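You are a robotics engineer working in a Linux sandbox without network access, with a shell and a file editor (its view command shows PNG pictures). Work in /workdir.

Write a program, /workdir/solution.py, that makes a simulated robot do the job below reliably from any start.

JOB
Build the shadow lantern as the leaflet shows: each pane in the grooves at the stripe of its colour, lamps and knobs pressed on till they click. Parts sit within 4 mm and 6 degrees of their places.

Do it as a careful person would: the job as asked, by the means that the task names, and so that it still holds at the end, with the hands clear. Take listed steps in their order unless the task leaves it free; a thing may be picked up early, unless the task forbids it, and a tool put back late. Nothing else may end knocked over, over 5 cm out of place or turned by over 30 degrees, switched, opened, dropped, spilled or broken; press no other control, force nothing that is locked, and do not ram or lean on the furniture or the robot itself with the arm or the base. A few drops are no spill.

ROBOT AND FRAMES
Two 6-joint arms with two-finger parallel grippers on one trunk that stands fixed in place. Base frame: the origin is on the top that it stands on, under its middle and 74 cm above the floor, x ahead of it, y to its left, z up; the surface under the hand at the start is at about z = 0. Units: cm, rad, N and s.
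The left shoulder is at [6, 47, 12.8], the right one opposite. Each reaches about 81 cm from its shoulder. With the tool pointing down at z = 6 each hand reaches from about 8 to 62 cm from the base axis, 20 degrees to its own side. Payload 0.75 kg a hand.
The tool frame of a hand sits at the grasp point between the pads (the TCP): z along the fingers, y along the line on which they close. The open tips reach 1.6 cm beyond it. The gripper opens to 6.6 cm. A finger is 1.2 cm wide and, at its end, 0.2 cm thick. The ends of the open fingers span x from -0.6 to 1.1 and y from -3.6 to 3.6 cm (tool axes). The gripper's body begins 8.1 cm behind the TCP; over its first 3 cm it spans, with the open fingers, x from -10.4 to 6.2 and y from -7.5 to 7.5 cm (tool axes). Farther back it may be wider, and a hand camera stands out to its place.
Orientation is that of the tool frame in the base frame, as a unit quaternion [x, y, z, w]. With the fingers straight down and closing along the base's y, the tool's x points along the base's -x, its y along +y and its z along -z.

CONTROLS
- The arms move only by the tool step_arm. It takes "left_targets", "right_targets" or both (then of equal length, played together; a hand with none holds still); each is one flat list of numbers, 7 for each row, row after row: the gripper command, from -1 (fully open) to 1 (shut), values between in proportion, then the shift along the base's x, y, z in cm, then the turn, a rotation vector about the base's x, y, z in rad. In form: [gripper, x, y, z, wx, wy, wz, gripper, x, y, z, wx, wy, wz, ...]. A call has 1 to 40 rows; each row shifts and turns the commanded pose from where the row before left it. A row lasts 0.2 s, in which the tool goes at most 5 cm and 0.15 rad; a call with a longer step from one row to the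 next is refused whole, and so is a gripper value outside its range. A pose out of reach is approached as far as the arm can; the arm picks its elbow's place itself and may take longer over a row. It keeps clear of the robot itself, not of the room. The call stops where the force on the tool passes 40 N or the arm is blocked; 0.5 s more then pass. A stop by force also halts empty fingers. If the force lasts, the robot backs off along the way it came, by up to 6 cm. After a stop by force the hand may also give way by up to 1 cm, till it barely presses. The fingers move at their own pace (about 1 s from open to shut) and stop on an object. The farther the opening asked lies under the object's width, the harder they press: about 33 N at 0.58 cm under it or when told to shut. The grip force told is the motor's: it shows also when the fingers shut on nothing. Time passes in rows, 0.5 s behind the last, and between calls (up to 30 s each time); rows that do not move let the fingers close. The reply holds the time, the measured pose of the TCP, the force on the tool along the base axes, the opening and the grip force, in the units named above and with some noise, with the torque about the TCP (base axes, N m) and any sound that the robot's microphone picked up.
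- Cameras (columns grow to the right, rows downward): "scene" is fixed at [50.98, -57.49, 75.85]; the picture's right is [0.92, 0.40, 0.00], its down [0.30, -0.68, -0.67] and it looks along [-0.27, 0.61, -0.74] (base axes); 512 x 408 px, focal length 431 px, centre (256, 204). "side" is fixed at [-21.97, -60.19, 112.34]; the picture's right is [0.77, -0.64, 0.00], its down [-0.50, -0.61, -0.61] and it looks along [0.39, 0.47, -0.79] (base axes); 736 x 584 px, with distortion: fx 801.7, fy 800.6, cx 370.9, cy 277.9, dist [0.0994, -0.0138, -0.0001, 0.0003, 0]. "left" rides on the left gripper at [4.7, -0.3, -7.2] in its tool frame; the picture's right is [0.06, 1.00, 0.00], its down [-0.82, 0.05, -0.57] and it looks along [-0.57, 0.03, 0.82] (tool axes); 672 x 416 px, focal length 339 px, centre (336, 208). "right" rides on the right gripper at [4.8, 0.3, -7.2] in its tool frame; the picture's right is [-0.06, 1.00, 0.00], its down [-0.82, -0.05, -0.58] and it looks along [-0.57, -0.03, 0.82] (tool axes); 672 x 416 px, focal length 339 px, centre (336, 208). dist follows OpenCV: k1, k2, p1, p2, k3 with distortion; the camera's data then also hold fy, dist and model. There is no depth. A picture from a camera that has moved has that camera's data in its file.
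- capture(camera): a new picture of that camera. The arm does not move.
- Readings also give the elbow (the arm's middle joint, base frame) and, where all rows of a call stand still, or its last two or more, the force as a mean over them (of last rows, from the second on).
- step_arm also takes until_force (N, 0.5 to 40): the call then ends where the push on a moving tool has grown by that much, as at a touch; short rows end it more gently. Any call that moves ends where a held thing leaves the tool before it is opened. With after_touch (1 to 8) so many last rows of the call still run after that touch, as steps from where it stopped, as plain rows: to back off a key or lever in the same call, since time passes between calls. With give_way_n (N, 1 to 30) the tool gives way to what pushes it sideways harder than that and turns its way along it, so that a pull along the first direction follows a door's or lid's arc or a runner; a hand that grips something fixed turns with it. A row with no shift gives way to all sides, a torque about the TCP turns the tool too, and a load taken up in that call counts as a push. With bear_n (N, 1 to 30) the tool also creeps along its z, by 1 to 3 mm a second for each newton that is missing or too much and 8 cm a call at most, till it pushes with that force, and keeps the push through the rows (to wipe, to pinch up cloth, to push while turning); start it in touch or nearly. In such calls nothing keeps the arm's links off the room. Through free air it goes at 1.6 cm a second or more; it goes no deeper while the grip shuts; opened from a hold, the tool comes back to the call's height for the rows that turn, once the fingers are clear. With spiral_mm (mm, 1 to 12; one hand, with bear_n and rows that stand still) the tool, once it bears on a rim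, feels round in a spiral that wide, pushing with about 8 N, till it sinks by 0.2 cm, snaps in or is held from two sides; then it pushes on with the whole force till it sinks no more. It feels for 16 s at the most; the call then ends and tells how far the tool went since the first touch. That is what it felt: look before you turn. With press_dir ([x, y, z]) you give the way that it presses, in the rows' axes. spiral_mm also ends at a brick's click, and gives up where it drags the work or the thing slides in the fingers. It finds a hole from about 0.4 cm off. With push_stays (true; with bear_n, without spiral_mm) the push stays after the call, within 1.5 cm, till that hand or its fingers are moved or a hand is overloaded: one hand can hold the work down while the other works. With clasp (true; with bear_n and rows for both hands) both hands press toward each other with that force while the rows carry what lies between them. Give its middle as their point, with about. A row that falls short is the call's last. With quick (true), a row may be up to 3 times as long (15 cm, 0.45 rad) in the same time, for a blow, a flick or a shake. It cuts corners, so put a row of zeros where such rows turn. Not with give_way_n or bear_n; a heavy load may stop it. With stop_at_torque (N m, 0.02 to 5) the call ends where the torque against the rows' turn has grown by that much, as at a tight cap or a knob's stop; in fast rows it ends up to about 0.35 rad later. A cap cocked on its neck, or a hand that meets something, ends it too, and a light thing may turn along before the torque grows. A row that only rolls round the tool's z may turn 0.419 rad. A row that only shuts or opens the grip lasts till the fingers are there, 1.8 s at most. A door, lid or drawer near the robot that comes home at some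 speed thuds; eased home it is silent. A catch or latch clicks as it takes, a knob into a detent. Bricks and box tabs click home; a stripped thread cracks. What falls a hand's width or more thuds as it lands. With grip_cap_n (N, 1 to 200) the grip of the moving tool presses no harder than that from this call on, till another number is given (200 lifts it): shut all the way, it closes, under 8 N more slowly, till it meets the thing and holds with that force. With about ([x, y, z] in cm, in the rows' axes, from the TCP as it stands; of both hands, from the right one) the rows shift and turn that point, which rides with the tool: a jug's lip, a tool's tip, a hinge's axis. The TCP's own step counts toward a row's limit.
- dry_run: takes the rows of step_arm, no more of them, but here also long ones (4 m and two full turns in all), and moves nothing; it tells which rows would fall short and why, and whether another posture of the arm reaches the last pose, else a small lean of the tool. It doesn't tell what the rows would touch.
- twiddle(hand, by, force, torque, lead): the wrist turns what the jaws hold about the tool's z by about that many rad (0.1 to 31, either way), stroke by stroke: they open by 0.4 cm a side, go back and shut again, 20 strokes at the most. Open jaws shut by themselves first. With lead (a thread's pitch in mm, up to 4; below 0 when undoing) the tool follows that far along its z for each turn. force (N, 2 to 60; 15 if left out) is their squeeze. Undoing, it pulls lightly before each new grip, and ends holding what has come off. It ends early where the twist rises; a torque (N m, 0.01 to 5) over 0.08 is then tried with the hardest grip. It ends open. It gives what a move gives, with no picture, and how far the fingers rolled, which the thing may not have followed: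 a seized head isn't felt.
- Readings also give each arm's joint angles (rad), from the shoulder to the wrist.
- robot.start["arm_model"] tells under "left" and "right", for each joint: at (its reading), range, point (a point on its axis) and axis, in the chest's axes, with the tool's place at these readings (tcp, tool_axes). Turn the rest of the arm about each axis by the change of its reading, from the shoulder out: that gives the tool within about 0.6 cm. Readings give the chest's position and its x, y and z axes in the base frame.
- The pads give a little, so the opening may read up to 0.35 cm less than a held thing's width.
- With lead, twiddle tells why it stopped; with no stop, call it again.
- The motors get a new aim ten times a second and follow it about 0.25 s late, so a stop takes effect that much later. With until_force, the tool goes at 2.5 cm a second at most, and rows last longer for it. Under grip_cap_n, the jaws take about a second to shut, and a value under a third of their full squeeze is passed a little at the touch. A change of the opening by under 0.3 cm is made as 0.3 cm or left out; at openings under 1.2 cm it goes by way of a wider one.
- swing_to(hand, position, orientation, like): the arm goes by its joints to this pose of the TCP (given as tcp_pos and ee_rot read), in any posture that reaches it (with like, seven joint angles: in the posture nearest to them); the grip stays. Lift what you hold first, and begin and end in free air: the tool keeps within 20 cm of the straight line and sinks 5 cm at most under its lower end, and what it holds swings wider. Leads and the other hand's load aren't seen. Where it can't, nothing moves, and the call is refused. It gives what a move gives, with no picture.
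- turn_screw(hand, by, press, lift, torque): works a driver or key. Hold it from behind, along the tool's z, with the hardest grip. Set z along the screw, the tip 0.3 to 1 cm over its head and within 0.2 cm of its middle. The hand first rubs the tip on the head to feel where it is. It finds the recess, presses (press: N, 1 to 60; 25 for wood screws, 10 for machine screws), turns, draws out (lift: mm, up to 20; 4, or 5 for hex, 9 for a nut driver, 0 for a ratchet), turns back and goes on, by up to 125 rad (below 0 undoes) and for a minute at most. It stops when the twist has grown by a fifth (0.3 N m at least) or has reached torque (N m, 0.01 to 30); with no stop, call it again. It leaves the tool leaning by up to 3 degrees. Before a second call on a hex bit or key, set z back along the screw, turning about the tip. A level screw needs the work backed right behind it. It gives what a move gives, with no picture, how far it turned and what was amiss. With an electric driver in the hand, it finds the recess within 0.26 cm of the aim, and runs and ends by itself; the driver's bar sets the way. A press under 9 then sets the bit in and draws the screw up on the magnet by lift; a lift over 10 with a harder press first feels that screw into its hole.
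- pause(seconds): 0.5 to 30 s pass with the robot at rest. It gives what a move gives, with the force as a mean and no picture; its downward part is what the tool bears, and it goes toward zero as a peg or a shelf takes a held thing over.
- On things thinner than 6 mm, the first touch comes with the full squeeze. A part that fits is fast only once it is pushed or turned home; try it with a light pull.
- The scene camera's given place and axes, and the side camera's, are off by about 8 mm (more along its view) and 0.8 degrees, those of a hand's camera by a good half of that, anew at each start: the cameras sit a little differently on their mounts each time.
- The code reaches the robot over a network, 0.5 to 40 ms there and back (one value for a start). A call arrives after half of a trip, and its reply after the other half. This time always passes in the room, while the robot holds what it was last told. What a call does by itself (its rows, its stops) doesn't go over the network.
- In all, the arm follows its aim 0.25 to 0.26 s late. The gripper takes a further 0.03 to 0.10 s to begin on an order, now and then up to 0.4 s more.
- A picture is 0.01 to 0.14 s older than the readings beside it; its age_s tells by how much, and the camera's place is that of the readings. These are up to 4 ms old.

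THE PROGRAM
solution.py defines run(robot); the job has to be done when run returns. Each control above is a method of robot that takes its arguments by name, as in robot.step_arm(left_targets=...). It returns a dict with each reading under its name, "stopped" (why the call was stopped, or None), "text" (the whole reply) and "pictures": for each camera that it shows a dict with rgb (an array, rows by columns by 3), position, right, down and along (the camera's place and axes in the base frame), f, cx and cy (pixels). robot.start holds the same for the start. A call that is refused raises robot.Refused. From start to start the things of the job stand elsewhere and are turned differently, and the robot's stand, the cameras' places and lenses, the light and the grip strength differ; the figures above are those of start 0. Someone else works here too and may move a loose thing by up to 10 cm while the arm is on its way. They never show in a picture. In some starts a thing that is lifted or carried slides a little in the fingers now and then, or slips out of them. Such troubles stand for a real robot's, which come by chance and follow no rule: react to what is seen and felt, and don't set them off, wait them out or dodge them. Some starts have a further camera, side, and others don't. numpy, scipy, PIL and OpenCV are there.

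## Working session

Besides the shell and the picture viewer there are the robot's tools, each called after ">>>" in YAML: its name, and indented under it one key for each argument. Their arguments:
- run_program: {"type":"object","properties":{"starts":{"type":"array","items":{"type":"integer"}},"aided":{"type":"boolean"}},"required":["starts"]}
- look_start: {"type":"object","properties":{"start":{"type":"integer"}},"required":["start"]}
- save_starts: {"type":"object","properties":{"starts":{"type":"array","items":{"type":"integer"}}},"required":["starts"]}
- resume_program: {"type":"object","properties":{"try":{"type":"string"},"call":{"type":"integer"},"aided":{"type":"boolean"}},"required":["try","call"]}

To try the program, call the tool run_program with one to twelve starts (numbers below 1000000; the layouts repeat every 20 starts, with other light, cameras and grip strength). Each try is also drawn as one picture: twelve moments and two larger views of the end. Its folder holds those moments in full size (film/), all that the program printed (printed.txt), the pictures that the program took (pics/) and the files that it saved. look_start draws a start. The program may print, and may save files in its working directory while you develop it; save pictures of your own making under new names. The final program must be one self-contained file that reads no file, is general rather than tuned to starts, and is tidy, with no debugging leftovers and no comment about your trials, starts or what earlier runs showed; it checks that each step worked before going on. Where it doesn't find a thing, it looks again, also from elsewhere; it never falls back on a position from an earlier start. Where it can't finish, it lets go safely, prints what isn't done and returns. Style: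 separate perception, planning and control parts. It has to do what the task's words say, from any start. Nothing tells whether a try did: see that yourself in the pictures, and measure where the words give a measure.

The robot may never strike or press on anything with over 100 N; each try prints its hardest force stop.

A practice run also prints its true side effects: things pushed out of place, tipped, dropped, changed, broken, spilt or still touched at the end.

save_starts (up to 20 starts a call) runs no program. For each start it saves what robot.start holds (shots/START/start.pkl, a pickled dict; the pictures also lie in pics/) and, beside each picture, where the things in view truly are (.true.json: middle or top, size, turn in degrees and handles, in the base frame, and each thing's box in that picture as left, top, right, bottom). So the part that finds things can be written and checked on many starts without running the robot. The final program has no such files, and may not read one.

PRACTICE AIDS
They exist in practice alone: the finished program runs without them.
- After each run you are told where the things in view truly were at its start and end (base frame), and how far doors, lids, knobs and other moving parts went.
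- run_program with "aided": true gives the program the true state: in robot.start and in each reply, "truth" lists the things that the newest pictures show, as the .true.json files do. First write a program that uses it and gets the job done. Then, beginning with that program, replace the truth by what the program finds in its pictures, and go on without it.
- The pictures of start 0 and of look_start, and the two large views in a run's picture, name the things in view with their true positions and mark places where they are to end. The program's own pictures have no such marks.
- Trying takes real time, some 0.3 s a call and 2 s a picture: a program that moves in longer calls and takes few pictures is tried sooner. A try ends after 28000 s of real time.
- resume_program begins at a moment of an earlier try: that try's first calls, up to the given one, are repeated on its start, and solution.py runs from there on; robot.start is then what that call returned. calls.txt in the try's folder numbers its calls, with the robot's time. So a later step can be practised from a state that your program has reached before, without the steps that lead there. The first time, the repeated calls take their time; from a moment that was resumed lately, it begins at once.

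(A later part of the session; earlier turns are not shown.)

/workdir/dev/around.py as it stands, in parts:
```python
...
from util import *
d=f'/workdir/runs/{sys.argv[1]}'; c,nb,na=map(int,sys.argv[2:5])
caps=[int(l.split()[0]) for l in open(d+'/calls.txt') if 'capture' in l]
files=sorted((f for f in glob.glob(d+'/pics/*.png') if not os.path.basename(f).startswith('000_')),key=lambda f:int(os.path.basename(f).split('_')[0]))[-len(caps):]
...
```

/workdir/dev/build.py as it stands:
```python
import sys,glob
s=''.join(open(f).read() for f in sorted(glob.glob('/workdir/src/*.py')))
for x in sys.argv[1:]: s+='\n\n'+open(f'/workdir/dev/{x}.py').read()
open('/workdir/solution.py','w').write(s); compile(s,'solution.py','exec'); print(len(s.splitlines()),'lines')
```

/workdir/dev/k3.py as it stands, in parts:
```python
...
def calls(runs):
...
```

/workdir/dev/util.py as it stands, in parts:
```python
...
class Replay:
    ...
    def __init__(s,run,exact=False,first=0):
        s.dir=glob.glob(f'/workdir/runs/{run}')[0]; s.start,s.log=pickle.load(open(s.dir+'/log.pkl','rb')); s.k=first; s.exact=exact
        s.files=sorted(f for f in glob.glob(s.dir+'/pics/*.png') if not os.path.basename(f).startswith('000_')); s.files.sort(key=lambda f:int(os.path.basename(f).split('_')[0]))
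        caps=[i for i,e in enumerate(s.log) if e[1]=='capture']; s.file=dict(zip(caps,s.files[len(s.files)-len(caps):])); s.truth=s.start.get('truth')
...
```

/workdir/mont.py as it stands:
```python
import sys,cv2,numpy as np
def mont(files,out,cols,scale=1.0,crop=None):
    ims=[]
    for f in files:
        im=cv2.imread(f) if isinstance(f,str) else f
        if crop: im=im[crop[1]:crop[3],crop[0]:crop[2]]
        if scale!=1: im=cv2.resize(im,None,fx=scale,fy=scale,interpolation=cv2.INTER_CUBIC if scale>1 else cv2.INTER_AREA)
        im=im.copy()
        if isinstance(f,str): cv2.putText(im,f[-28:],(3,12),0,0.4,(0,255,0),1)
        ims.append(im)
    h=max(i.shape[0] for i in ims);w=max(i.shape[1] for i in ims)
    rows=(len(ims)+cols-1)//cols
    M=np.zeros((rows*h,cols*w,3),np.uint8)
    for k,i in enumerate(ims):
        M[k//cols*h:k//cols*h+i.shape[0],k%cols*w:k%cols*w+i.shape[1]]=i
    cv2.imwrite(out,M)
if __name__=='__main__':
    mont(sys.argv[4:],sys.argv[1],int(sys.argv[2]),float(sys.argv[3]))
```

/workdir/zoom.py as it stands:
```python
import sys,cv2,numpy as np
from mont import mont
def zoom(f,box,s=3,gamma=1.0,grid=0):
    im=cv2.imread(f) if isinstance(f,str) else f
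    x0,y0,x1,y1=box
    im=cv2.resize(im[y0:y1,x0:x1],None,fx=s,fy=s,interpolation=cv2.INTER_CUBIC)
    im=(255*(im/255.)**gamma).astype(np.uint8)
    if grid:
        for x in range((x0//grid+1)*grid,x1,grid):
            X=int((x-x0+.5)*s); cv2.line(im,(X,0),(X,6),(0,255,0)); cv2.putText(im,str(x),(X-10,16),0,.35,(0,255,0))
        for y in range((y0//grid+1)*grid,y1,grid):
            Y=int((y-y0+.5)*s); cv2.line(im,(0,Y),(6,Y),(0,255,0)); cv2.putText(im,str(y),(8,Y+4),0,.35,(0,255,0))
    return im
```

```bash
cd /workdir; cat src/g_scene.py src/h_planning.py src/e_kit.py
```

```text
# ======================================================================================
# Perception 4: the scene, and finding things in it
# ======================================================================================

AREAS = {"base": ((10, 42), (-14, 10)), "right": ((7, 52), (-48, -6)), "left": ((7, 52), (-2, 44))}
STRIPES = np.array(list(itertools.product((-6.18, 6.18), np.linspace(-3, 3, 7), [DECK + 0.12])))
PANE_MARGINS = np.array(list(itertools.product((-0.26, 0.26), (-1.3, -0.7, 0, 0.7, 1.3), (8.4, 8.8, 9.2))))
SLIDE = np.array([0.3, 0.02, 0.4, 0.004, 0.06, 0.004])  # how far a part may slide between the pads
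SHOVE = spread(0.5, 0.05, 0.3, 2.5)                     # how far a touch may move what stands free
SLIP = spread(0.4, 0.4, 2.5, 2.5)                       # how far a part may sit beside its slot or seat
ROUGH = spread(0.5, 0.06, 0.3, 2)                       # how well a sweep places what stands as the kit comes
BASE_DOUBT = spread(1.0, 0.06, 0.3, 4)                  # the same before the arms' errors are known
SWINGS = np.outer(np.linspace(-0.8, 0.8, 9), np.eye(6)[4])
LEANS = np.array([np.r_[0, 0, 0, 0.18 * ring * heading(2 * np.pi * k / (5 * ring or 1))]
                  for ring in range(4) for k in range(5 * ring or 1)])
SEEN = 0.55   # the share of a thing's edges that must be found where it is expected
CLEAR = 0.63  # and where it is searched for


def pooled(sightings):
    """Joins sightings, each a share of found edge points and their count, into one."""
    shares, counts = np.reshape(list(sightings), (-1, 2)).T
    return shares @ counts / max(counts.sum(), 1), counts.sum()


def convincing(sightings, least_share=SEEN, least_points=30):
    share, points = pooled(sightings)
    return points >= least_points and share >= least_share


def refuting(sightings):
    share, points = pooled(sightings)
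    return points >= 60 and share < SEEN - 0.1


class Thing:
    """Something that stands on the table, sits on another thing or is held by an arm."""

    def __init__(self, kind):
        self.kind, self.parent, self.pose, self.offset = kind, None, None, None

    @property
    def held(self):
        return isinstance(self.parent, Arm)

    @property
    def mounted(self):
        return isinstance(self.parent, Thing) and self.parent.kind is BASE

    @property
    def loose(self):
        return self.parent is None and bool(self.kind.pinches)

    @property
    def unrest(self):
        """How far it may be from a guessed place after a move or a fall."""
        return spread(0.5, 0.5, 5, 4) if self.kind.pinches else spread(0.5, 0.2, 1, 3)

    @property
    def seat(self):
        """The nearest place on the base that the leaflet gives for its kind."""
        seats = [seat[:3, 3] for step in LEAFLET for kind, seat in step if kind is self.kind]
        return min(seats, key=lambda seat: np.linalg.norm(seat - self.on_parent[:3, 3]))

    @property
    def sits_right(self):
        return np.linalg.norm(self.on_parent[:3, 3] - self.seat) < 0.35 and lean_of(self.on_parent) < 5 * DEG

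    def chain(self, stances=None):
        if self.held:
            above = stances[self.parent] if stances else self.parent.chain()
        else:
            above = self.parent.chain(stances) if self.parent else ()
        return above + (self.pose, self.offset)

    @property
    def T(self):
        return composed(self.chain())

    @property
    def shape(self):
        if self.held and self.kind.soft:
            return self.kind.shape.squashed((self.parent.gap + PAD_GIVE) / self.kind.width)
        return self.kind.shape

    @property
    def on_parent(self):
        return self.pose.T @ self.offset.T

    @property
    def middle(self):
        corners = self.kind.shape.corners
        return apply(self.T, (corners.min(0) + corners.max(0)) / 2)

    def hull(self):
        return self.kind.shape.hull.at(self.T)


class Scene:
    """All that is known of the arms and the things."""

    def __init__(self, robot):
        self.robot, self.belief = robot, Belief()
        self.arms = {hand: Arm(hand, self.belief, robot.start) for hand in SHOULDERS}
        self.things, self.base, self.surveyed, self.depth = [], None, False, 36

    def other(self, arm):
        return next(other for other in self.arms.values() if other is not arm)

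    def on(self, parent):
        return [thing for thing in self.things if thing.parent is parent]

    def put(self, thing, T, deviations, parent=None, offset=np.eye(4)):
        """Enters a thing at an uncertain pose on its parent, followed by a fixed offset."""
        self.belief.drop(thing.pose)
        thing.parent, thing.pose, thing.offset = parent, self.belief.add(T, deviations), Pose(offset)
        if thing not in self.things:
            self.things.append(thing)
        return thing

    def forget(self, thing):
        for child in self.on(thing):
            self.forget(child)
        self.belief.drop(thing.pose)
        self.things.remove(thing)

    def photograph(self, arm):
        picture = self.robot.capture(camera=arm.hand)["pictures"][arm.hand]
        arm.q = backward(arm.hand, camera_pose(picture) @ inverse(arm.nominal_mount))
        return self._shot(picture, arm, {each: each.stance() for each in self.arms.values()})

    def imagine(self, arm, q):
        """The shot, without a picture, that an arm would take in some posture."""
        other = self.other(arm)
        return self._shot(arm.lens, arm, {arm: arm.chain(q), other: other.stance()})

    def _shot(self, picture, arm, stances):
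        shot = Shot(picture, stances[arm] + (arm.mount,))
        shot.arm, shot.stances = arm, stances
        shot.bodies = [item for each, chain in stances.items() for item in each.items(chain, each is arm)]
        return shot

    def stage(self, shots, subjects):
        """Fills the shots with all that is known; the subjects (things, or an arm for its fingers) are fitted."""
        for shot in shots:
            shot.items = shot.bodies + [Item(t.shape, t.chain(shot.stances), owner=t) for t in self.things]
            for item in shot.items:
                item.fitted = item.owner in subjects

    def study(self, shots, subjects, method=Fit):
        """Corrects the belief by the subjects that are seen. Gives each one's share of found edges and their count."""
        subjects, found = list(subjects), {}
        while subjects:
            self.stage(shots, subjects)
            fit = method(self.belief, shots)
            found.update({subject: fit.share(subject) for subject in subjects})
            doubtful = [subject for subject in subjects if found[subject][1] and found[subject][0] < SEEN]
            if not doubtful:
                self.belief.accept(fit)
                break
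            subjects.remove(min(doubtful, key=found.get))
        return found

    def regain(self, part, shots):
        """Looks for a part that may have swung far between the pads, or hangs askew over its seat; says if found."""
        memory = self.belief.remember()
        self.belief.loosen(part.pose, SLIDE if part.held else 1.5 * SLIP)
        self.stage(shots, [part])
        starts = SWINGS if part.held else [np.zeros(6), *LEANS + 0.7 * part.kind.entry * np.eye(6)[2]]
        fit = search_from(part.pose, starts, self.belief, shots)
        print("      regain", np.round(fit.share(part), 2), twist_between(memory[0][part.pose], part.pose.T))  # DBG
        found = convincing([fit.share(part)], SEEN + 0.15)
        if found:
            self.belief.accept(fit)
        else:
            self.belief.recall(memory)
        return found

    def before_leaflet(self, area):
        """The part of an area that lies before the leaflet, whose pictures look much like the parts."""
        (near, far), across = area
        return (min(near, self.depth), min(far, self.depth + 1)), across

    def vacant(self, hull, allowed=0.3):
        return all(hull.distance(thing.hull(), 1) > -allowed for thing in self.things)

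    def find(self, kind, shots, area, count=1, doubt=ROUGH, rest=None, least_points=25):
        """Looks for free things of a kind, as the kit comes or in another resting pose; enters the sure ones."""
        self.stage(shots, ())
        doubt = doubt * (1, 1, 1, 1, 1, bool(kind.period))
        rest, found = upright(z=kind.rest) if rest is None else rest, []
        pitch = 0.3 if np.ptp(kind.shape.corners, axis=0).max() < 4 else 0.45
        for x, y, yaw in sweep(shots, kind.shape, rest, kind.period, area, pitch):
            if len(found) < count and self.vacant(kind.shape.hull.at(upright(x, y, 0, yaw) @ rest)):
                thing = self.put(Thing(kind), upright(x, y, 0, yaw), doubt, None, rest)
                sighting = self.study(shots, [thing], search)[thing]
                print("   ", kind.name, np.round([x, y], 1), np.round(sighting, 2))  # DBG
                if convincing([sighting], CLEAR, least_points):
                    found.append(thing)
                else:
                    self.forget(thing)
        return found

    @contextmanager
    def without(self, thing):
        """Takes a thing and all that is on it out of the scene for a while; nothing learnt meanwhile stays."""
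        things, memory = self.things, self.belief.remember()
        self.things = [other for other in things if thing not in (other, other.parent)]
        yield
        for double in set(self.things) - set(things):
            self.forget(double)
        self.things = things
        self.belief.recall(memory)

    def guesses(self, thing, shots, reach):
        """Doubles of a thing that was moved or fell, at places near its last one; the likeliest first."""
        kind, load = thing.kind, [(part.shape, part.on_parent) for part in self.on(thing)]
        shape = Shape.joined([(thing.shape, np.eye(4))] + load)
        ways = [(upright(z=(kind.rest + TRAY / 2) / 2), 2 * np.pi if load else kind.period)]
        if kind.pinches and kind.width < shape.corners[:, 2].max():
            ways.append((upright(z=TRAY / 2) @ kind.lying, 2 * np.pi))
        area, found = self.before_leaflet([(middle - reach, middle + reach) for middle in thing.middle[:2]]), {}
        for rest, period in ways:
            with self.without(thing):
                likeness = Kind(kind.name, shape, kind.hand, period, 0)
                found.update(self.study(shots, self.find(likeness, shots, area, 2, thing.unrest, rest, 12)))
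        return sorted(found, key=found.get, reverse=True)

    def relocate(self, thing, double, shots):
        """Enters a thing at its double's place if the shots bear that out; says whether they do."""
        with self.without(thing):
            self.put(double, double.pose.T, thing.unrest, None, double.offset.T)
            sighting = self.study(shots, [double], search)[double]
        print("    relocate", thing.kind.name, np.round(sighting, 2), double.middle, round(np.degrees(lean_of(double.T))))  # DBG
        found = convincing([sighting], CLEAR, 40)
        if found:
            self.put(thing, double.pose.T, 0.6 * thing.unrest, None, double.offset.T)
        return found

    def find_stand(self, stand, shots, area):
        """Looks for a stand and enters it with the parts in its slots."""
        holder = next(iter(self.find(stand.filled(), shots, area)), None)
        if holder:
            holder.kind = stand
            self.depth = max(self.depth, *(thing.hull().high[:, 0].max() for thing in (holder, self.base)))
            parts = [self.put(Thing(stand.kinds[0]), slot, spread(0.06, 0.04, 1, 1), holder) for slot in stand.slots]
            if len(stand.kinds) > 1:
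                parts.sort(key=lambda part: self.yellowness(part, PANE_MARGINS, shots))
                print("      ", [round(self.yellowness(part, PANE_MARGINS, shots), 2) for part in parts])  # DBG
                for part in parts[len(parts) // 2:]:
                    part.kind = stand.kinds[1]
            found = self.study(shots, parts)  # ALT self.study(shots, parts)
            print("      ", [(p.kind.name, np.round(v, 2)) for p, v in found.items()])  # DBG
        return holder

    def find_base(self, shots):
        """Looks for the base and makes sure that its yellow stripes lie along its x."""
        self.base = base = next(iter(self.find(BASE, shots, AREAS["base"], doubt=BASE_DOUBT)), None)
        if base: print("    stripes", self.yellowness(base, STRIPES, shots), self.yellowness(base, STRIPES[:, [1, 0, 2]], shots))  # DBG
        if base and self.yellowness(base, STRIPES, shots) < self.yellowness(base, STRIPES[:, [1, 0, 2]], shots):
            self.put(base, base.T @ upright(yaw=np.pi / 2), BASE_DOUBT)
            self.study(shots, [base])
        return base

    def yellowness(self, thing, points, shots):
        """How yellow rather than red a thing looks behind these points just off its surface."""
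        self.stage(shots, ())
        values = []
        for shot in shots:
            shot.freeze()
            seen = apply(inverse(shot.T) @ thing.T, points)
            pixels = shot.pixels(seen)
            values += list((sample(shot.log, pixels[None])[0] @ (-1, 1, 0))[shot.inside(pixels) & ~shot.hidden(seen)])
        return np.median(values or [0])


# ======================================================================================
# Planning: free space, routes, viewpoints and grasps
# ======================================================================================

PINCH = np.array([0.35, 0, 1.0])  # the middle of the pads in the tool's frame
ROOM = 1.6                        # the gap kept on the way
HUBS = ((25, 22, 28, 0.9), (30, 35, 27, 0.4), (24, 8, 33, 1.1), (22, 25, 38, 0.9))  # x, y, z, azimuth, left arm
TRUNK = Solid(list(itertools.product((-5.5, 5.5), (-5.5, 5.5), (0, 12))))
MAST = Solid([(x + lean, y, z) for x, y in itertools.product((-3.5, 3.5), repeat=2)
              for lean, z in ((0, 12), (-19, 70))])
TURRETS = [Solid(list(itertools.product((x - 5, x + 5), (y - 5, y + 5), (0, 16)))) for x, y, _ in SHOULDERS.values()]
CABINET = Solid(list(itertools.product((12.5, 90), (-100, -56.5), (0, 90))))  # past the table's right end
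UNSEEN = Solid(list(itertools.product((8, 50), (-48, 42), (0, 16))))


def table_solid(level):
    return Solid(list(itertools.product((-60, 120), (-120, 120), (-20, level))))


def leaflet_solid(foot):
    """The leaflet leans back from just behind the parts."""
    return Solid([(foot + x, y, z) for y in (-45, 45) for x, z in ((0, 0), (14.4, 32), (30, 32), (30, 0))])


def finger_hull(gap):
    return Hull.joined([shape.hull.at(upright(y=side * gap / 2)) for side, shape in FINGERS.items()])


class Space:
    """The room that one arm has among the things and the other arm, as they are now."""

    def __init__(self, scene, arm, without=(), alone=False):
        self.arm, other = arm, scene.other(arm)
        standing = [thing for thing in scene.things if not thing.held and thing not in without]
        level = np.clip(min([TRAY] + [thing.hull().low[:, 2].min() + 0.05 for thing in without]), 0, TRAY)
< truncated lines 314-355 >
... q in nodes]

        def roomy(q):
            tool = self.arm.pose(q)[:3, 3]
            needed = min(ROOM, *(gap + 0.2 * np.linalg.norm(tool - end) for end, gap in ends)) - 0.1
            return outreach(q) > 1.5 and self.clearance(q) > needed

        @lru_cache(None)
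        def length(i, j):
            return stride(self.arm.hand, nodes[i], nodes[j])

        @lru_cache(None)
        def free(i, j):
            count = int(length(i, j) / 1.2) + 1
            coarse_first = sorted(range(1, count), key=lambda k: -(k & -k))
            return all(roomy(nodes[i] + (nodes[j] - nodes[i]) * k / count) for k in coarse_first)

        for batch in self._waypoints(*nodes):
            nodes += [q for q in batch if q is not None and within_range(q) and roomy(q)]
            queue, reached = [(0.0, 0.0, (0,))], set()
            while queue:
                _, cost, way = heapq.heappop(queue)
                if way[-1] in reached or len(way) > 1 and not free(*way[-2:]):
                    continue
                if way[-1] == 1:
                    return [nodes[k] for k in way[1:]]
                reached.add(way[-1])
                for k in set(range(len(nodes))) - reached:
                    further = cost + 4 + length(way[-1], k)
                    heapq.heappush(queue, (further + length(k, 1), further, way + (k,)))
        return None


def stride(hand, a, b):
    """How far the tool goes between two postures, with a turn counted at the hand's length."""
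    step = twist_between(forward(hand, a), forward(hand, b))
    return max(np.linalg.norm(step[:3]), 28 * np.linalg.norm(step[3:]), 25 * np.abs(b - a).max())


def bearing(arm, point):
    x, y, _ = point - SHOULDERS[arm.hand]
    return np.arctan2(y, x)


def viewpoint(arm, target, swing, tilt, distance):
    """The posture that shows the target over the fingertips; swing and tilt are in degrees."""
    R = tool_turn(bearing(arm, target) + swing * DEG, tilt * DEG)
    eye = target - distance * R @ rot_y(-22 * DEG) @ UP
    return arm.joints_for(rigid(R, eye - R @ arm.mount.T[:3, 3]))


@dataclass
class Plan:
    arm: Arm
    part: Thing
    turn: float       # about the part's axis: the side from which it is taken
    pinch: np.ndarray  # the pads' middle and the tool's axes, in the part's frame so turned
    seat: np.ndarray   # on the base, turned to suit the arm
    lift: float        # how far the part must rise to come free
    cost: float
    origin: np.ndarray = None  # the part's pose when it was taken
    views: list = field(default_factory=list)  # the other arm's postures from which it has been measured
    clicked: bool = False

    @property
    def grip(self):
        """The part's pose in the tool's frame, as planned."""
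        return rigid(None, PINCH) @ inverse(self.pinch)

    @property
    def askew(self):
        """Whether the held part has slid or swung far between the pads."""
        return (np.abs(twist_between(rigid(None, PINCH), self.part.pose.T)) > (0.45, 0.6, 0.45, 0.1, 0.1, 0.1)).any()

    @property
    def fulfilled(self):
        """Whether the part is on the base and has clicked, or else sits where it should."""
        return self.part.mounted and (self.clicked if self.part.kind.press else self.part.sits_right)

    def grasp(self):
        return self.part.T @ upright(yaw=self.turn) @ inverse(self.grip)


def backed(T, distance):
    """A tool pose drawn back and up."""
    return shifted(T, distance * unit(UP - 1.5 * T[:3, 2]))


def effort(space, fingers, poses):
    """How awkward these tool poses are: near things, near the end of the reach, or with a twisted wrist."""
    cost = 0
    for T in poses:
        q = space.arm.joints_for(T)
        if q is None:
            return np.inf
        tight, roomy = fingers.at(T).distance(space.fixed, 1.3), space.clearance(q, PALM.hull, 2.2)
        if tight < 0.1 or roomy < 0.7:
            return np.inf
        cost = max(cost, 1.5 * (1.3 - tight) ** 2 + (2.2 - roomy) ** 2 + 6 * max(0, 1 - q[2]) ** 2
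                   + 6 * max(0, 0.6 - q[4]) ** 2 + 0.4 * q[3] ** 2 + 0.05 * q[5] ** 2)
    return cost


def plans_for(scene, arm, parts, seat, retreat):
    """The grasps of one arm that serve both where a part is and at the seat; a retreat makes them shallower."""
    kind = parts[0].kind
    turns = np.arange(0, 6.28, kind.period or 20 * DEG)
    spaces = {part: Space(scene, arm, [part], alone=True) for part in parts}
    wide, narrow = finger_hull(kind.opening), finger_hull(kind.release)
    for (rank, (x, y, z, azimuth)), tilt in itertools.product(enumerate(kind.pinches), range(0, 61, 5)):
        pinch = rigid(tool_turn(azimuth, tilt * DEG), (x, y, z)) @ upright(z=-retreat)
        holds = [upright(yaw=turn) @ pinch @ rigid(None, -PINCH) for turn in turns]
        placing = [effort(spaces[parts[0]], narrow, [shifted(T, kind.clear * UP), T, backed(T, 2), backed(T, 5)])
                   for T in scene.base.T @ seat @ holds]
        for part in parts if np.isfinite(min(placing)) else ():
            lift = kind.clear if part.mounted else kind.lift
            taking = [effort(spaces[part], wide, [T, backed(T, 3), backed(T, 6), shifted(T, lift * UP)])
                      for T in part.T @ holds]
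            cost = min(placing) + min(taking) + (tilt / 45) ** 2 + 0.05 * rank + 0.7 * (arm.hand != kind.hand)
            if np.isfinite(cost):
                turned_seat = seat @ upright(yaw=turns[np.argmin(placing)])
                yield Plan(arm, part, turns[np.argmin(taking)], pinch, turned_seat, lift, cost)


def plan_move(scene, parts, seat):
    for retreat in (0, 0.25, 0.45):
        plans = [plan for arm in scene.arms.values() for plan in plans_for(scene, arm, parts, seat, retreat)]
        if plans:
            return min(plans, key=lambda plan: plan.cost)
    raise Setback(f"no grasp of the {parts[0].kind.name} suits its seat")


def widest_release(scene, plan):
    """How far the fingers may open from the held part without closing in on anything else."""
    kind, T = plan.part.kind, plan.arm.pose()
    fixed = Space(scene, plan.arm, [plan.part], alone=True).fixed

    def room(gap):
        return min(finger_hull(gap).at(backed(T, way)).distance(fixed, 0.9) for way in (0, 2))

    gaps, needed = np.arange(min(OPEN, kind.width + 3), kind.release, -0.3), 0.8 * room(kind.release)
    return next((gap for gap in gaps if room(gap) > needed > 0), kind.release)


def hosts_of(scene, kind, seat):
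    """The seated parts that guide a part to its seat."""
    return [thing for thing in scene.on(scene.base)
            if thing.kind is kind.host and np.linalg.norm((thing.on_parent - seat)[:2, 3]) < kind.span + 1.5]


def mouth(scene, plan, rise=0.0):
    """The part's pose so far over the place where it begins to go in; on the way in it follows its hosts' lean."""
    kind = plan.part.kind
    T, hosts = shifted(plan.seat, (kind.entry + min(rise, 0)) * UP), hosts_of(scene, kind, plan.seat)
    if hosts:
        level = T[2, 3] + kind.tip
        guides = np.array([apply(host.on_parent, (level - host.on_parent[2, 3]) * UP) for host in hosts]) @ (1, 1j, 0)
        nominal = np.array([host.seat for host in hosts]) @ (1, 1j, 0)
        twist = np.angle(np.vdot(nominal - nominal.mean(), guides) + 1e-6)
        T = rigid(rot_z(twist) @ T[:3, :3], (guides.mean().real, guides.mean().imag, T[2, 3]))
    return shifted(scene.base.T @ T, max(rise, 0) * UP)


def misgiving(scene, plan, information=None):
    """How unsure it is where a held part is against its seat, in cm, now or after some new information."""
    chain = plan.part.chain({plan.arm: plan.arm.stance()})
    cov = scene.belief.cov if information is None else scene.belief.informed(information)
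    motions = [plan.part.kind.gauge[:5] @ scene.belief.sensitivity(host.chain(), chain)
               for host in hosts_of(scene, plan.part.kind, plan.seat) or [scene.base]]
    return np.sqrt(np.mean([np.trace(motion @ cov @ motion.T) for motion in motions]))


def ranked_views(scene, plan, subjects):
    """Postures of the other arm, each with the misgiving that its camera would leave; the best first."""
    observer, kind, belief = scene.other(plan.arm), plan.part.kind, scene.belief
    space, target = Space(scene, observer), apply(plan.part.T, kind.tip * UP)
    views = []
    for swing, tilt, distance in itertools.product(range(-90, 91, 18), (10, 30, 48), (17, 24)):
        postures = (viewpoint(observer, target, swing, tilt, distance + kind.span / 2 + more) for more in (0, 3))
        q = next((q for q in postures if q is not None and space.clearance(q) >= ROOM), None)
        if q is None:
            continue
        shot = scene.imagine(observer, q)
        scene.stage([shot], subjects)
        information = np.zeros_like(belief.cov)
        for contour in contours_of([shot], gap=7):
            link = belief.sensitivity(shot.chain, contour.item.chain)
            information += link.T @ contour.evidence(np.full(len(contour), 0.8))[0] @ link
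        views.append((misgiving(scene, plan, information), q))
    return sorted(views, key=lambda view: view[0])


# ======================================================================================
# The kit: how each kind of part rests, is held and is seated
# ======================================================================================

TRAY = 0.4  # the height of the trays' floors


@dataclass(eq=False)
class Kind:
    name: str
    shape: Shape
    hand: str
    period: float        # the turn that leaves it the same; 0 for a round part
    rest: float          # the height of its foot as the kit comes
    lift: float = 0      # how far it must rise to come free
    width: float = 0     # between the pads
    pinches: tuple = ()  # (x, y, z, azimuth) of the points where it may be held
    tip: float = 0       # the height of the point that finds the seat
    entry: float = 0     # how far over its seat it first meets the rim
    clear: float = 0     # how far over its seat it may come in from the side
    perch: float = 1.1   # how far over the rim it is measured, clear of all that stands beside its way in
    squeeze: float = 200
    soft: bool = False   # it gives in the grip
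    press: float = 0     # the most that its click may take, in N
    host: object = None  # the kind of part that it is set on, if not the base
    span: float = 0      # from its axis to the points that must find the seat

    @property
    def opening(self):
        return min(OPEN, self.width + 1.6)

    @property
    def release(self):
        return min(OPEN, self.width + 1.0)

    @property
    def steady(self):
        """Whether it is wide enough to be set down again safely."""
        return self.width > 2

    @property
    def wide(self):
        return self.steady or self.span > 3

    @property
    def home(self):
        """How far over its seat it may seem to stop, before any pressing, and yet be in."""
        return 0.45 if self.press else 0.3

    @property
    def lying(self):
        """Its pose on the table when it has fallen over, about its middle."""
        return rigid(rot_y(np.pi / 2), (-self.shape.corners[:, 2].max() / 2, 0, self.width / 2))

    @property
    def lever(self):
        return abs(self.pinches[0][2] - self.tip) + self.span

    @property
    def grip_doubt(self):
        """How far it may sit from its planned place between the pads; a long part pivots more easily."""
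        return np.array([0.15, 0.04, 0.15, 0.008, 0.008 + 0.003 * self.lever, 0.008])

    @property
    def gauge(self):
        """Turns a twist of the part into errors in cm that matter at its seat."""
        sway = adjoint(rigid(None, -self.tip * UP))
        return np.diag([1, 1, 0.3, 1.0, 1.0, self.span]) @ sway


BASE = Kind("base", base_shape(), "right", period=np.pi, rest=0)
LAMP = Kind("lamp", lamp_shape(), "right", period=0, rest=TRAY, lift=2.0, width=1.4,
            pinches=((0, 0, 1.6, 0),), entry=1.0, clear=2.6, press=45)
SPINDLE = Kind("spindle", spindle_shape(), "right", period=0, rest=0.7, lift=3.2, width=1.2,
               pinches=((0, 0, 9.4, 0),), entry=1.72, clear=6.2)
DRUM = Kind("drum", drum_shape(), "right", period=0, rest=TRAY, lift=2.0, width=5.8,
            pinches=((0, 0, 5.2, 0),), tip=6.4, entry=2.18, clear=9.6, squeeze=8, soft=True, host=SPINDLE)
WHEEL = Kind("vane wheel", wheel_shape(), "right", period=0, rest=1.2, lift=2.0, width=5.6,
             pinches=((0, 0, 0.75, 0),), entry=1.4, clear=3.0, squeeze=8, host=SPINDLE)
POST = Kind("post", post_shape(), "left", period=np.pi / 2, rest=0.7, lift=3.2, width=1.76,
            pinches=((0, 0, 11.2, 0), (0, 0, 11.9, 0)), entry=1.71, clear=3.4, span=0.9)
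RED_PANE = Kind("red pane", pane_shape(RED, BRIGHT), "right", period=np.pi, rest=0.7, lift=3.4, width=0.3,
                pinches=tuple((0, y, 9.6, np.pi / 2) for y in (0, 1.5, -1.5)),
                entry=10.97, clear=14.3, perch=2.9, span=4.3, host=POST)
YELLOW_PANE = replace(RED_PANE, name="yellow pane", shape=pane_shape(YELLOW, DARK))
FRAME = Kind("top frame", frame_shape(), "left", period=np.pi / 2, rest=1.15, lift=2.5, width=2.16,
             pinches=tuple((x, 0, 0.5, np.pi / 2) for x in (-4.98, 4.98)), entry=2.03, clear=3.5, span=6.9, host=POST)
KNOB = Kind("knob", knob_shape(), "left", period=0, rest=TRAY, lift=3.5, width=1.7,
            pinches=((0, 0, 1.35, 0),), entry=1.28, clear=2.7, press=45, host=POST)

# The leaflet's steps in their order: each lists kinds of parts with their seats on the base.
LEAFLET = [
    [(LAMP, upright(x, 0, 2.87)) for x in (1.76, -1.76)],
    [(SPINDLE, upright(z=0.68))],
    [(DRUM, upright(z=5.08))],
    [(WHEEL, upright(z=12.08))],
    [(POST, upright(x, y, 0.69)) for x, y in CORNERS],
    [((YELLOW_PANE, RED_PANE)[k % 2], upright(yaw=k * np.pi / 2) @ upright(CORNER, 0, DECK)) for k in range(4)],
    [(FRAME, upright(z=13.47))],
    [(KNOB, upright(x, y, 14.22)) for x, y in CORNERS],
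]


@dataclass(eq=False)
class Stand:
    """A wooden block that holds parts upright in a row of slots."""
    name: str
    shape: Shape
    hand: str
    period: float
    kinds: tuple
    slots: list
    filler: Shape  # what any of its parts looks like
    pinches, rest = (), TRAY

    def filled(self):
        whole = Shape.joined([(self.shape, np.eye(4))] + [(self.filler, slot) for slot in self.slots])
        return Kind(self.name, whole, self.hand, self.period, self.rest)


ROW = [upright(x, 0, 0.3) for x in (-7.5, -2.5, 2.5, 7.5)]
PANE_RACK = Stand("pane rack", block_shape(9, 5.4, 2.2), "right", np.pi,
                  (RED_PANE, YELLOW_PANE), ROW, pane_shape(WARM, ANY))
POST_RACK = Stand("post rack", block_shape(9.77, 1.61, 2.0), "left", np.pi, (POST,), ROW, POST.shape)
SPINDLE_BLOCK = Stand("spindle block", block_shape(1.39, 1.39, 2.05), "right", np.pi / 2,
                      (SPINDLE,), [upright(z=0.3)], SPINDLE.shape)
```

```bash
cd /workdir; cat > dev/pv.py <<'E'
from util import *
# pv.py RUN first last [scale cols]: the pictures taken between two calls
d=glob.glob(f'/workdir/runs/{sys.argv[1]}')[0]; a,b=int(sys.argv[2]),int(sys.argv[3])
caps=[(int(l.split()[0]),float(l.split()[1])) for l in open(d+'/calls.txt') if 'capture' in l]
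files=sorted((f for f in glob.glob(d+'/pics/*.png') if not os.path.basename(f).startswith('000_')),key=lambda f:int(os.path.basename(f).split('_')[0]))
files=files[len(files)-len(caps):]; ims=[]; s=float(sys.argv[4]) if len(sys.argv)>4 else .6
for (n,t),f in zip(caps,files):
    if a<=n<=b:
        im=cv2.resize(cv2.imread(f),None,fx=s,fy=s,interpolation=cv2.INTER_AREA); im=(255*(im/255.)**.75).astype(np.uint8)
        cv2.putText(im,f'{n} {t:.0f}s {os.path.basename(f)[:-4]}',(3,14),0,.5,(0,255,0),1); ims.append(im)
mont(ims,'v/a.png',int(sys.argv[5]) if len(sys.argv)>5 else 4); print(len(ims))
E
dev/p dev/pv.py 054_start1020 666 735 0.5 4
```

```text
23
```

View /workdir/v/a.png

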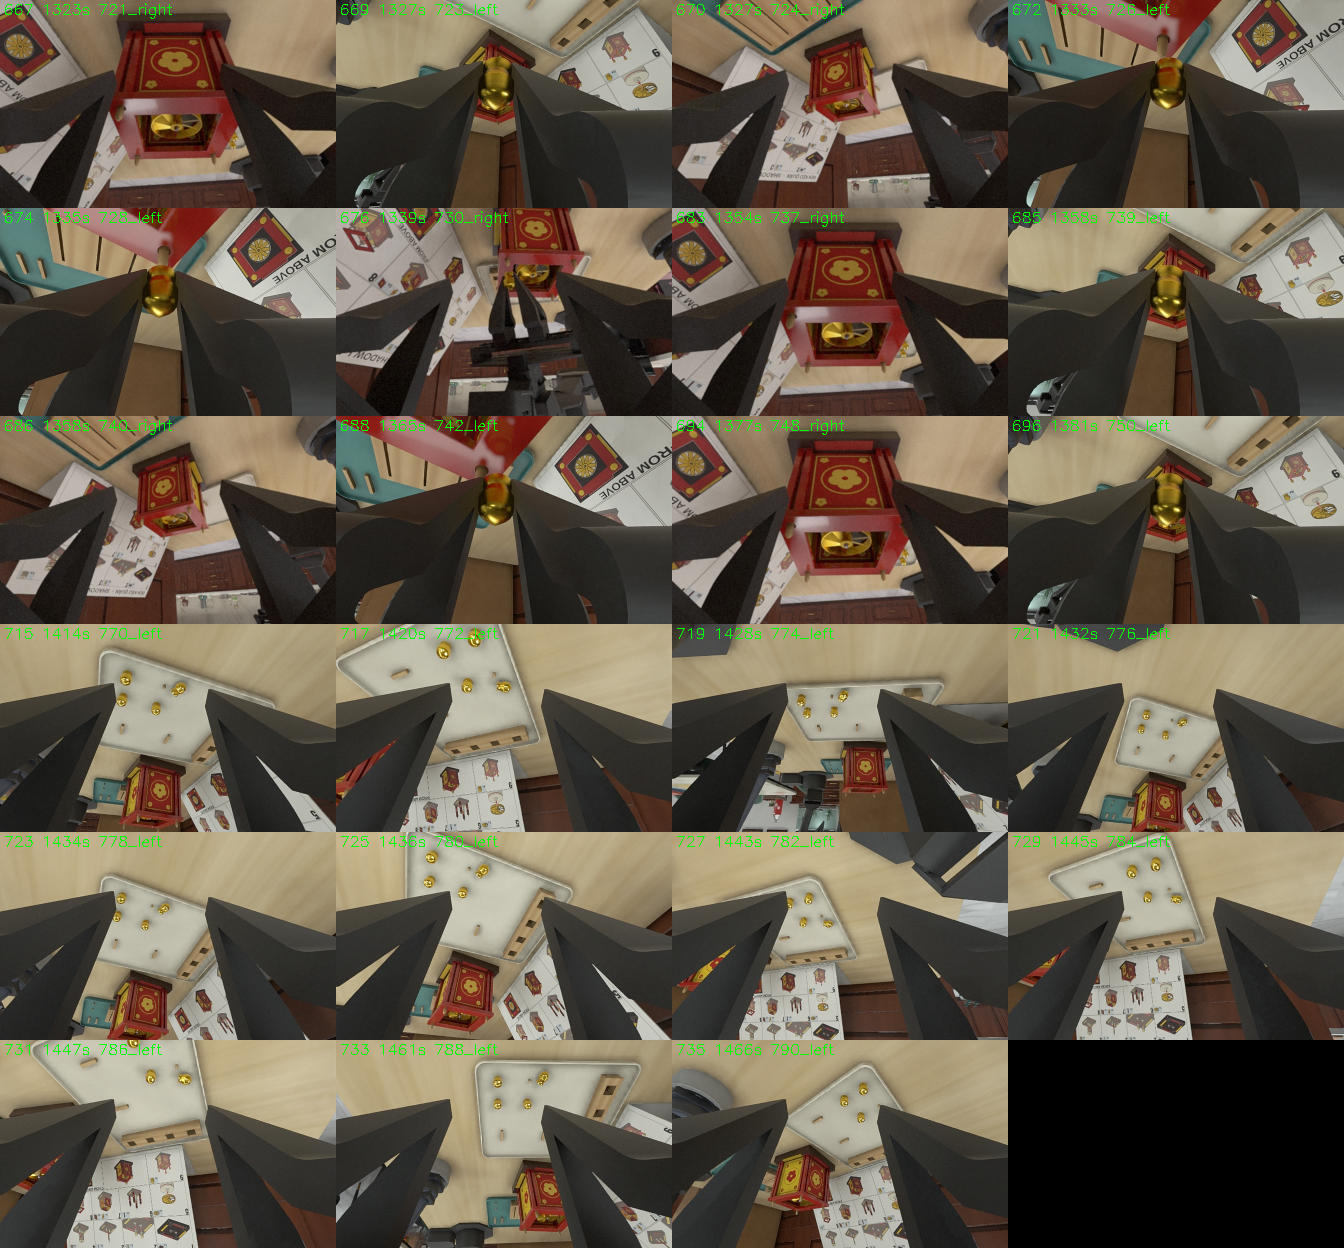

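```bash
cd /workdir; dev/p dev/pv.py 054_start1020 596 666 0.6 4; cp v/a.png v/b.png; dev/p dev/pv.py 054_start1020 900 1021 0.5 4; sed -n 590,668p runs/054_start1020/calls.txt | awk '{printf "%s %s %s | ", $1,$2,substr($4,1,4)}'
```

```text
16
22
590 1174.2 step | 591 1176.1 step | 592 1177.5 step | 593 1178.6 step | 594 1179.7 step | 595 1181.3 step | 596 1183.2 step | 597 1183.2 capt | 598 1183.3 capt | 599 1185.2 step | 600 1187.4 step | 601 1188.9 step | 602 1190.0 step | 603 1191.3 step | 604 1193.2 step | 605 1193.2 capt | 606 1196.2 step | 607 1196.3 capt | 608 1200.3 step | 609 1200.3 capt | 610 1207.2 step | 611 1207.2 capt | 612 1209.5 step | 613 1211.4 step | 614 1212.9 step | 615 1214.8 step | 616 1216.2 step | 617 1218.1 step | 618 1219.4 step | 619 1221.1 step | 620 1221.1 capt | 621 1221.1 capt | 622 1225.1 step | 623 1226.7 step | 624 1230.2 step | 625 1234.4 step | 626 1235.1 step | 627 1238.0 step | 628 1238.0 capt | 629 1242.5 step | 630 1242.6 capt | 631 1242.7 capt | 632 1248.6 step | 633 1248.6 capt | 634 1250.3 step | 635 1250.3 capt | 636 1256.7 step | 637 1256.7 capt | 638 1266.1 step | 639 1268.0 step | 640 1268.0 capt | 641 1277.4 step | 642 1279.7 step | 643 1279.8 capt | 644 1282.4 step | 645 1283.7 step | 646 1285.0 step | 647 1286.4 step | 648 1287.7 step | 649 1288.8 step | 650 1290.1 step | 651 1291.5 step | 652 1292.8 step | 653 1294.3 step | 654 1295.8 step | 655 1297.3 step | 656 1298.9 step | 657 1300.4 step | 658 1301.9 step | 659 1303.4 step | 660 1304.9 step | 661 1306.5 step | 662 1308.8 step | 663 1315.0 step | 664 1319.1 step | 665 1319.8 step | 666 1322.8 step | 667 1322.8 capt | 668 1326.9 step | 
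```

View /workdir/v/b.png

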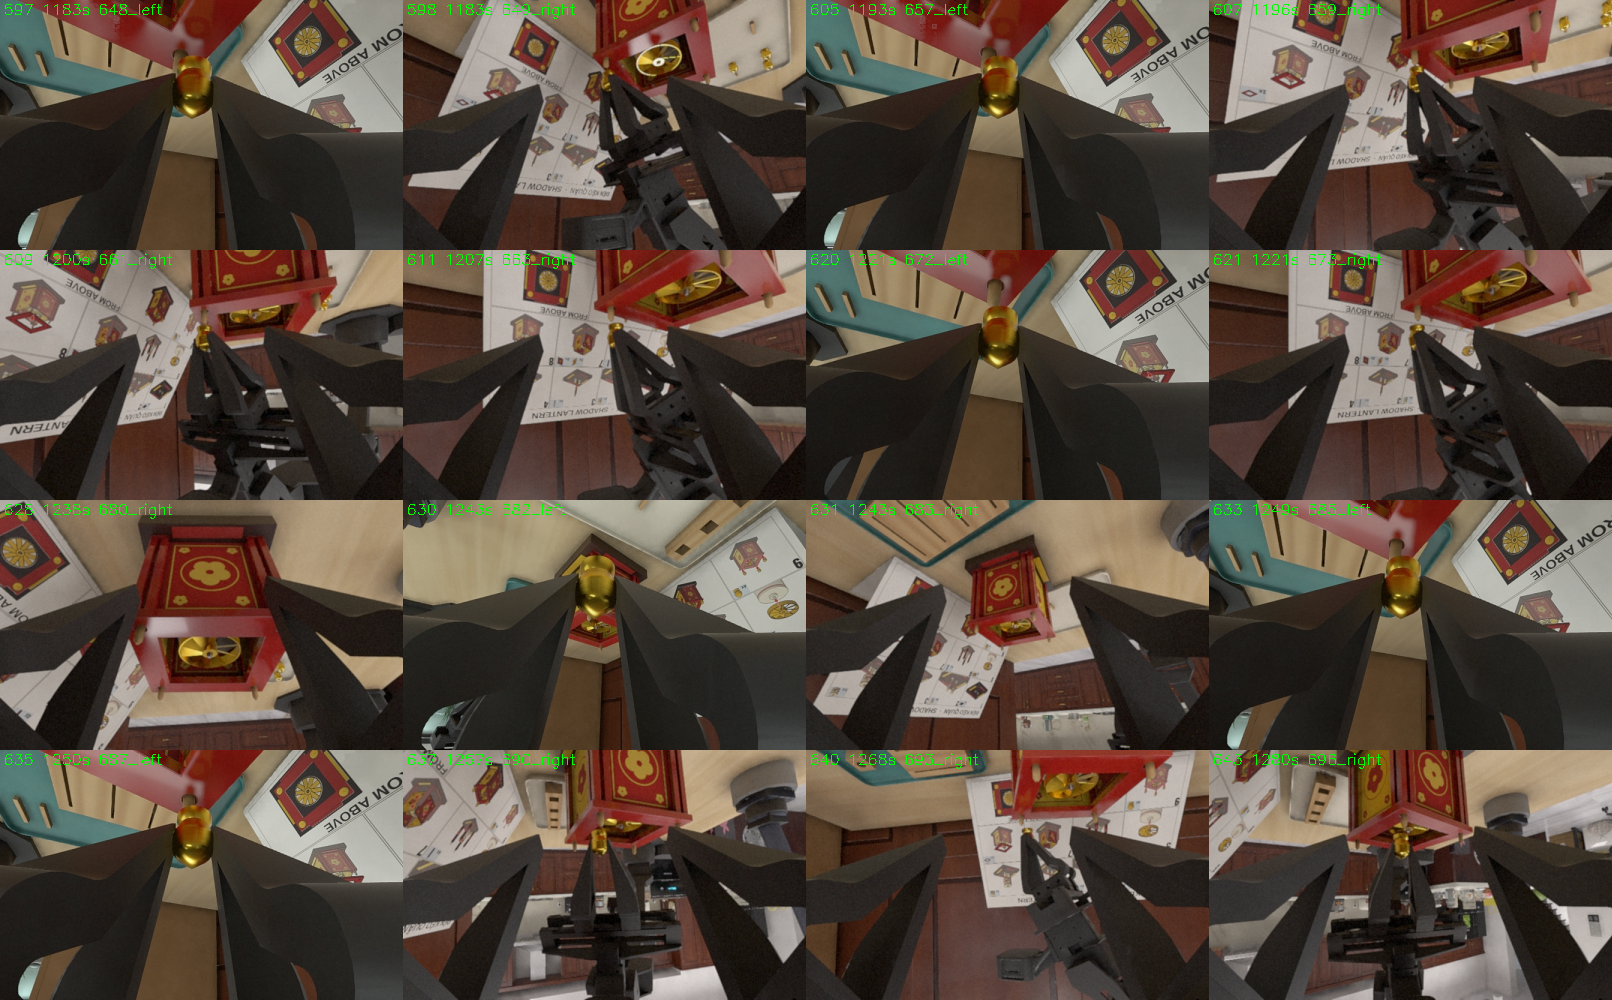

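View /workdir/v/a.png

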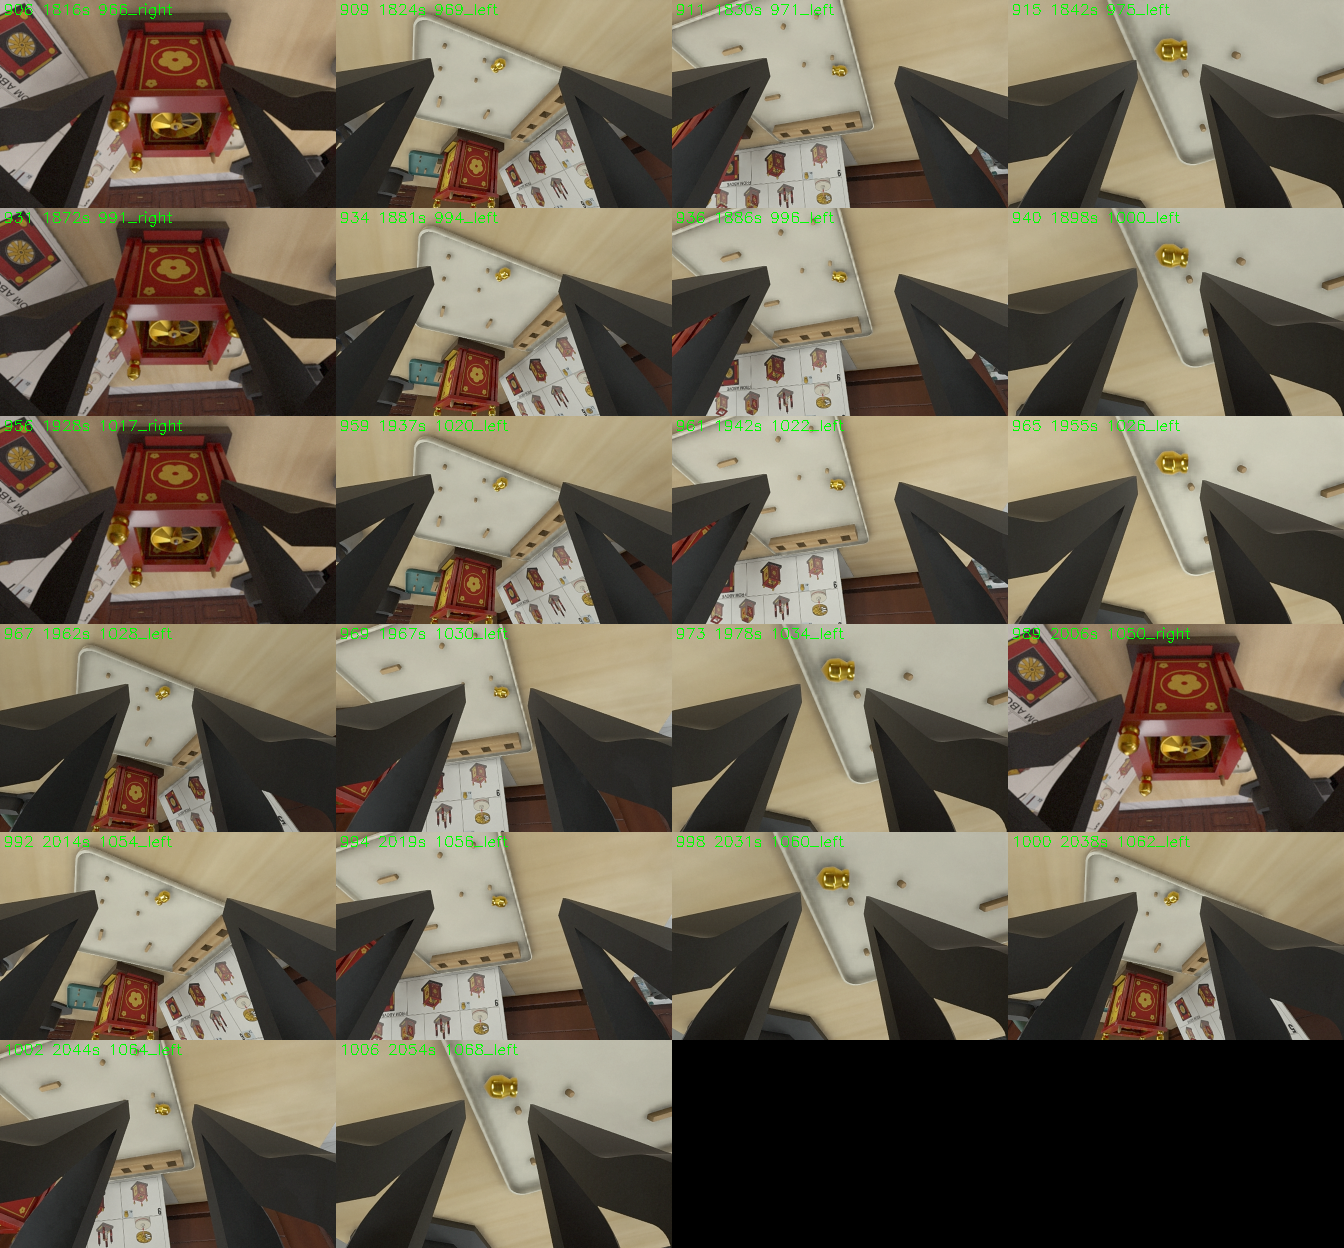

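```bash
cd /workdir; cp -r src src_old9; python3 dev/build.py harness x_exp
```

```text
2451 lines
```

>>> run_program:
  starts: [1020,1024]
  aided: true

```text
start 1020: the program ran to its end; ended at 1347 s after 697 calls; force stops 0; side effects: none; picture: runs/055_start1020/film.png
truly, at the start (base frame, cm): lantern base middle [31.1, -4.4, 1.9], turned 171.0 degrees; bamboo spindle middle [37.0, -34.5, 7.2], turned -90.0 degrees; picture drum middle [28.0, -34.5, 3.9], turned -90.0 degrees; vane wheel middle [19.0, -33.5, 1.7], turned -90.0 degrees; lantern post middle [39.5, 25.0, 8.2], turned -90.0 degrees; lantern post middle [39.5, 20.0, 8.2], turned -90.0 degrees; lantern post middle [39.5, 15.0, 8.2], turned -90.0 degrees; lantern post middle [39.5, 10.0, 8.2], turned -90.0 degrees; red lantern pane middle [24.9, -23.0, 6.1], turned -90.0 degrees; yellow lantern pane middle [29.9, -23.0, 6.1], turned -90.0 degrees; red lantern pane middle [34.9, -23.0, 6.1], turned -90.0 degrees; yellow lantern pane middle [39.9, -23.0, 6.1], turned -90.0 degrees; lantern top frame middle [24.5, 12.8, 1.6], turned -90.0 degrees; little lamp middle [18.0, -19.0, 1.8], turned -90.0 degrees; little lamp middle [18.0, -23.5, 1.8], turned -90.0 degrees; gold knob middle [18.5, 26.0, 1.7], turned -90.0 degrees
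truly, at the end (base frame, cm): lantern base middle [31.1, -4.5, 1.9], turned 171.0 degrees; bamboo spindle middle [31.1, -4.5, 7.1], turned -34.0 degrees; picture drum middle [31.1, -4.4, 8.5], turned -59.0 degrees; vane wheel middle [31.1, -4.4, 12.5], turned 1.0 degrees; lantern post middle [27.0, 1.1, 8.1], turned 171.0 degrees; lantern post middle [36.7, -0.4, 8.1], turned -99.0 degrees; lantern post middle [25.5, -8.6, 8.1], turned -99.0 degrees; lantern post middle [35.2, -10.1, 8.1], turned 171.0 degrees; red lantern pane middle [31.8, 0.4, 7.8], turned 171.0 degrees; yellow lantern pane middle [36.0, -5.2, 7.8], turned -99.0 degrees; red lantern pane middle [30.3, -9.3, 7.8], turned 171.0 degrees; yellow lantern pane middle [26.2, -3.8, 7.8], turned -99.0 degrees; lantern top frame middle [31.1, -4.5, 13.8], turned -99.0 degrees; little lamp middle [29.3, -4.2, 4.2], turned -79.0 degrees; little lamp middle [32.8, -4.7, 4.2], turned -58.0 degrees; gold knob middle [27.0, 1.1, 15.5], turned -99.0 degrees
time 1909.882621049881

start 1024: the program ran to its end; ended at 1471 s after 731 calls; force stops 0; side effects: none; picture: runs/055_start1024/film.png
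truly, at the start (base frame, cm): lantern base middle [19.1, -6.3, 1.9], turned -92.0 degrees; bamboo spindle middle [37.0, -34.5, 7.2], turned -90.0 degrees; picture drum middle [28.0, -34.5, 3.9], turned -90.0 degrees; vane wheel middle [19.0, -33.5, 1.7], turned -90.0 degrees; lantern post middle [39.5, 25.0, 8.2], turned -90.0 degrees; lantern post middle [39.5, 20.0, 8.2], turned -90.0 degrees; lantern post middle [39.5, 15.0, 8.2], turned -90.0 degrees; lantern post middle [39.5, 10.0, 8.2], turned -90.0 degrees; red lantern pane middle [24.9, -23.0, 6.1], turned -90.0 degrees; yellow lantern pane middle [29.9, -23.0, 6.1], turned -90.0 degrees; red lantern pane middle [34.9, -23.0, 6.1], turned -90.0 degrees; yellow lantern pane middle [39.9, -23.0, 6.1], turned -90.0 degrees; lantern top frame middle [24.5, 12.8, 1.6], turned -90.0 degrees; little lamp middle [18.0, -19.0, 1.8], turned -90.0 degrees; little lamp middle [18.0, -23.5, 1.8], turned -90.0 degrees; gold knob middle [18.5, 26.0, 1.7], turned -90.0 degrees
truly, at the end (base frame, cm): lantern base middle [19.1, -6.4, 1.9], turned -92.0 degrees; bamboo spindle middle [19.1, -6.4, 7.1], turned -40.0 degrees; picture drum middle [19.1, -6.4, 8.5], turned -61.0 degrees; vane wheel middle [19.1, -6.4, 12.5], turned -2.0 degrees; lantern post middle [23.9, -11.5, 8.1], turned 178.0 degrees; lantern post middle [14.4, -1.3, 8.1], turned 178.0 degrees; lantern post middle [24.2, -1.7, 8.1], turned -92.0 degrees; lantern post middle [14.0, -11.1, 8.1], turned -92.0 degrees; red lantern pane middle [24.1, -6.6, 7.8], turned -92.0 degrees; yellow lantern pane middle [19.3, -1.5, 7.8], turned 178.0 degrees; red lantern pane middle [14.2, -6.2, 7.8], turned -92.0 degrees; yellow lantern pane middle [19.0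, -11.3, 7.8], turned 178.0 degrees; lantern top frame middle [19.2, -6.4, 13.8], turned -2.0 degrees; little lamp middle [19.2, -4.7, 4.2], turned -42.0 degrees; little lamp middle [19.1, -8.2, 4.2], turned -42.0 degrees; gold knob middle [14.4, -1.2, 15.5], turned -100.0 degrees
time 2038.91521859169
```

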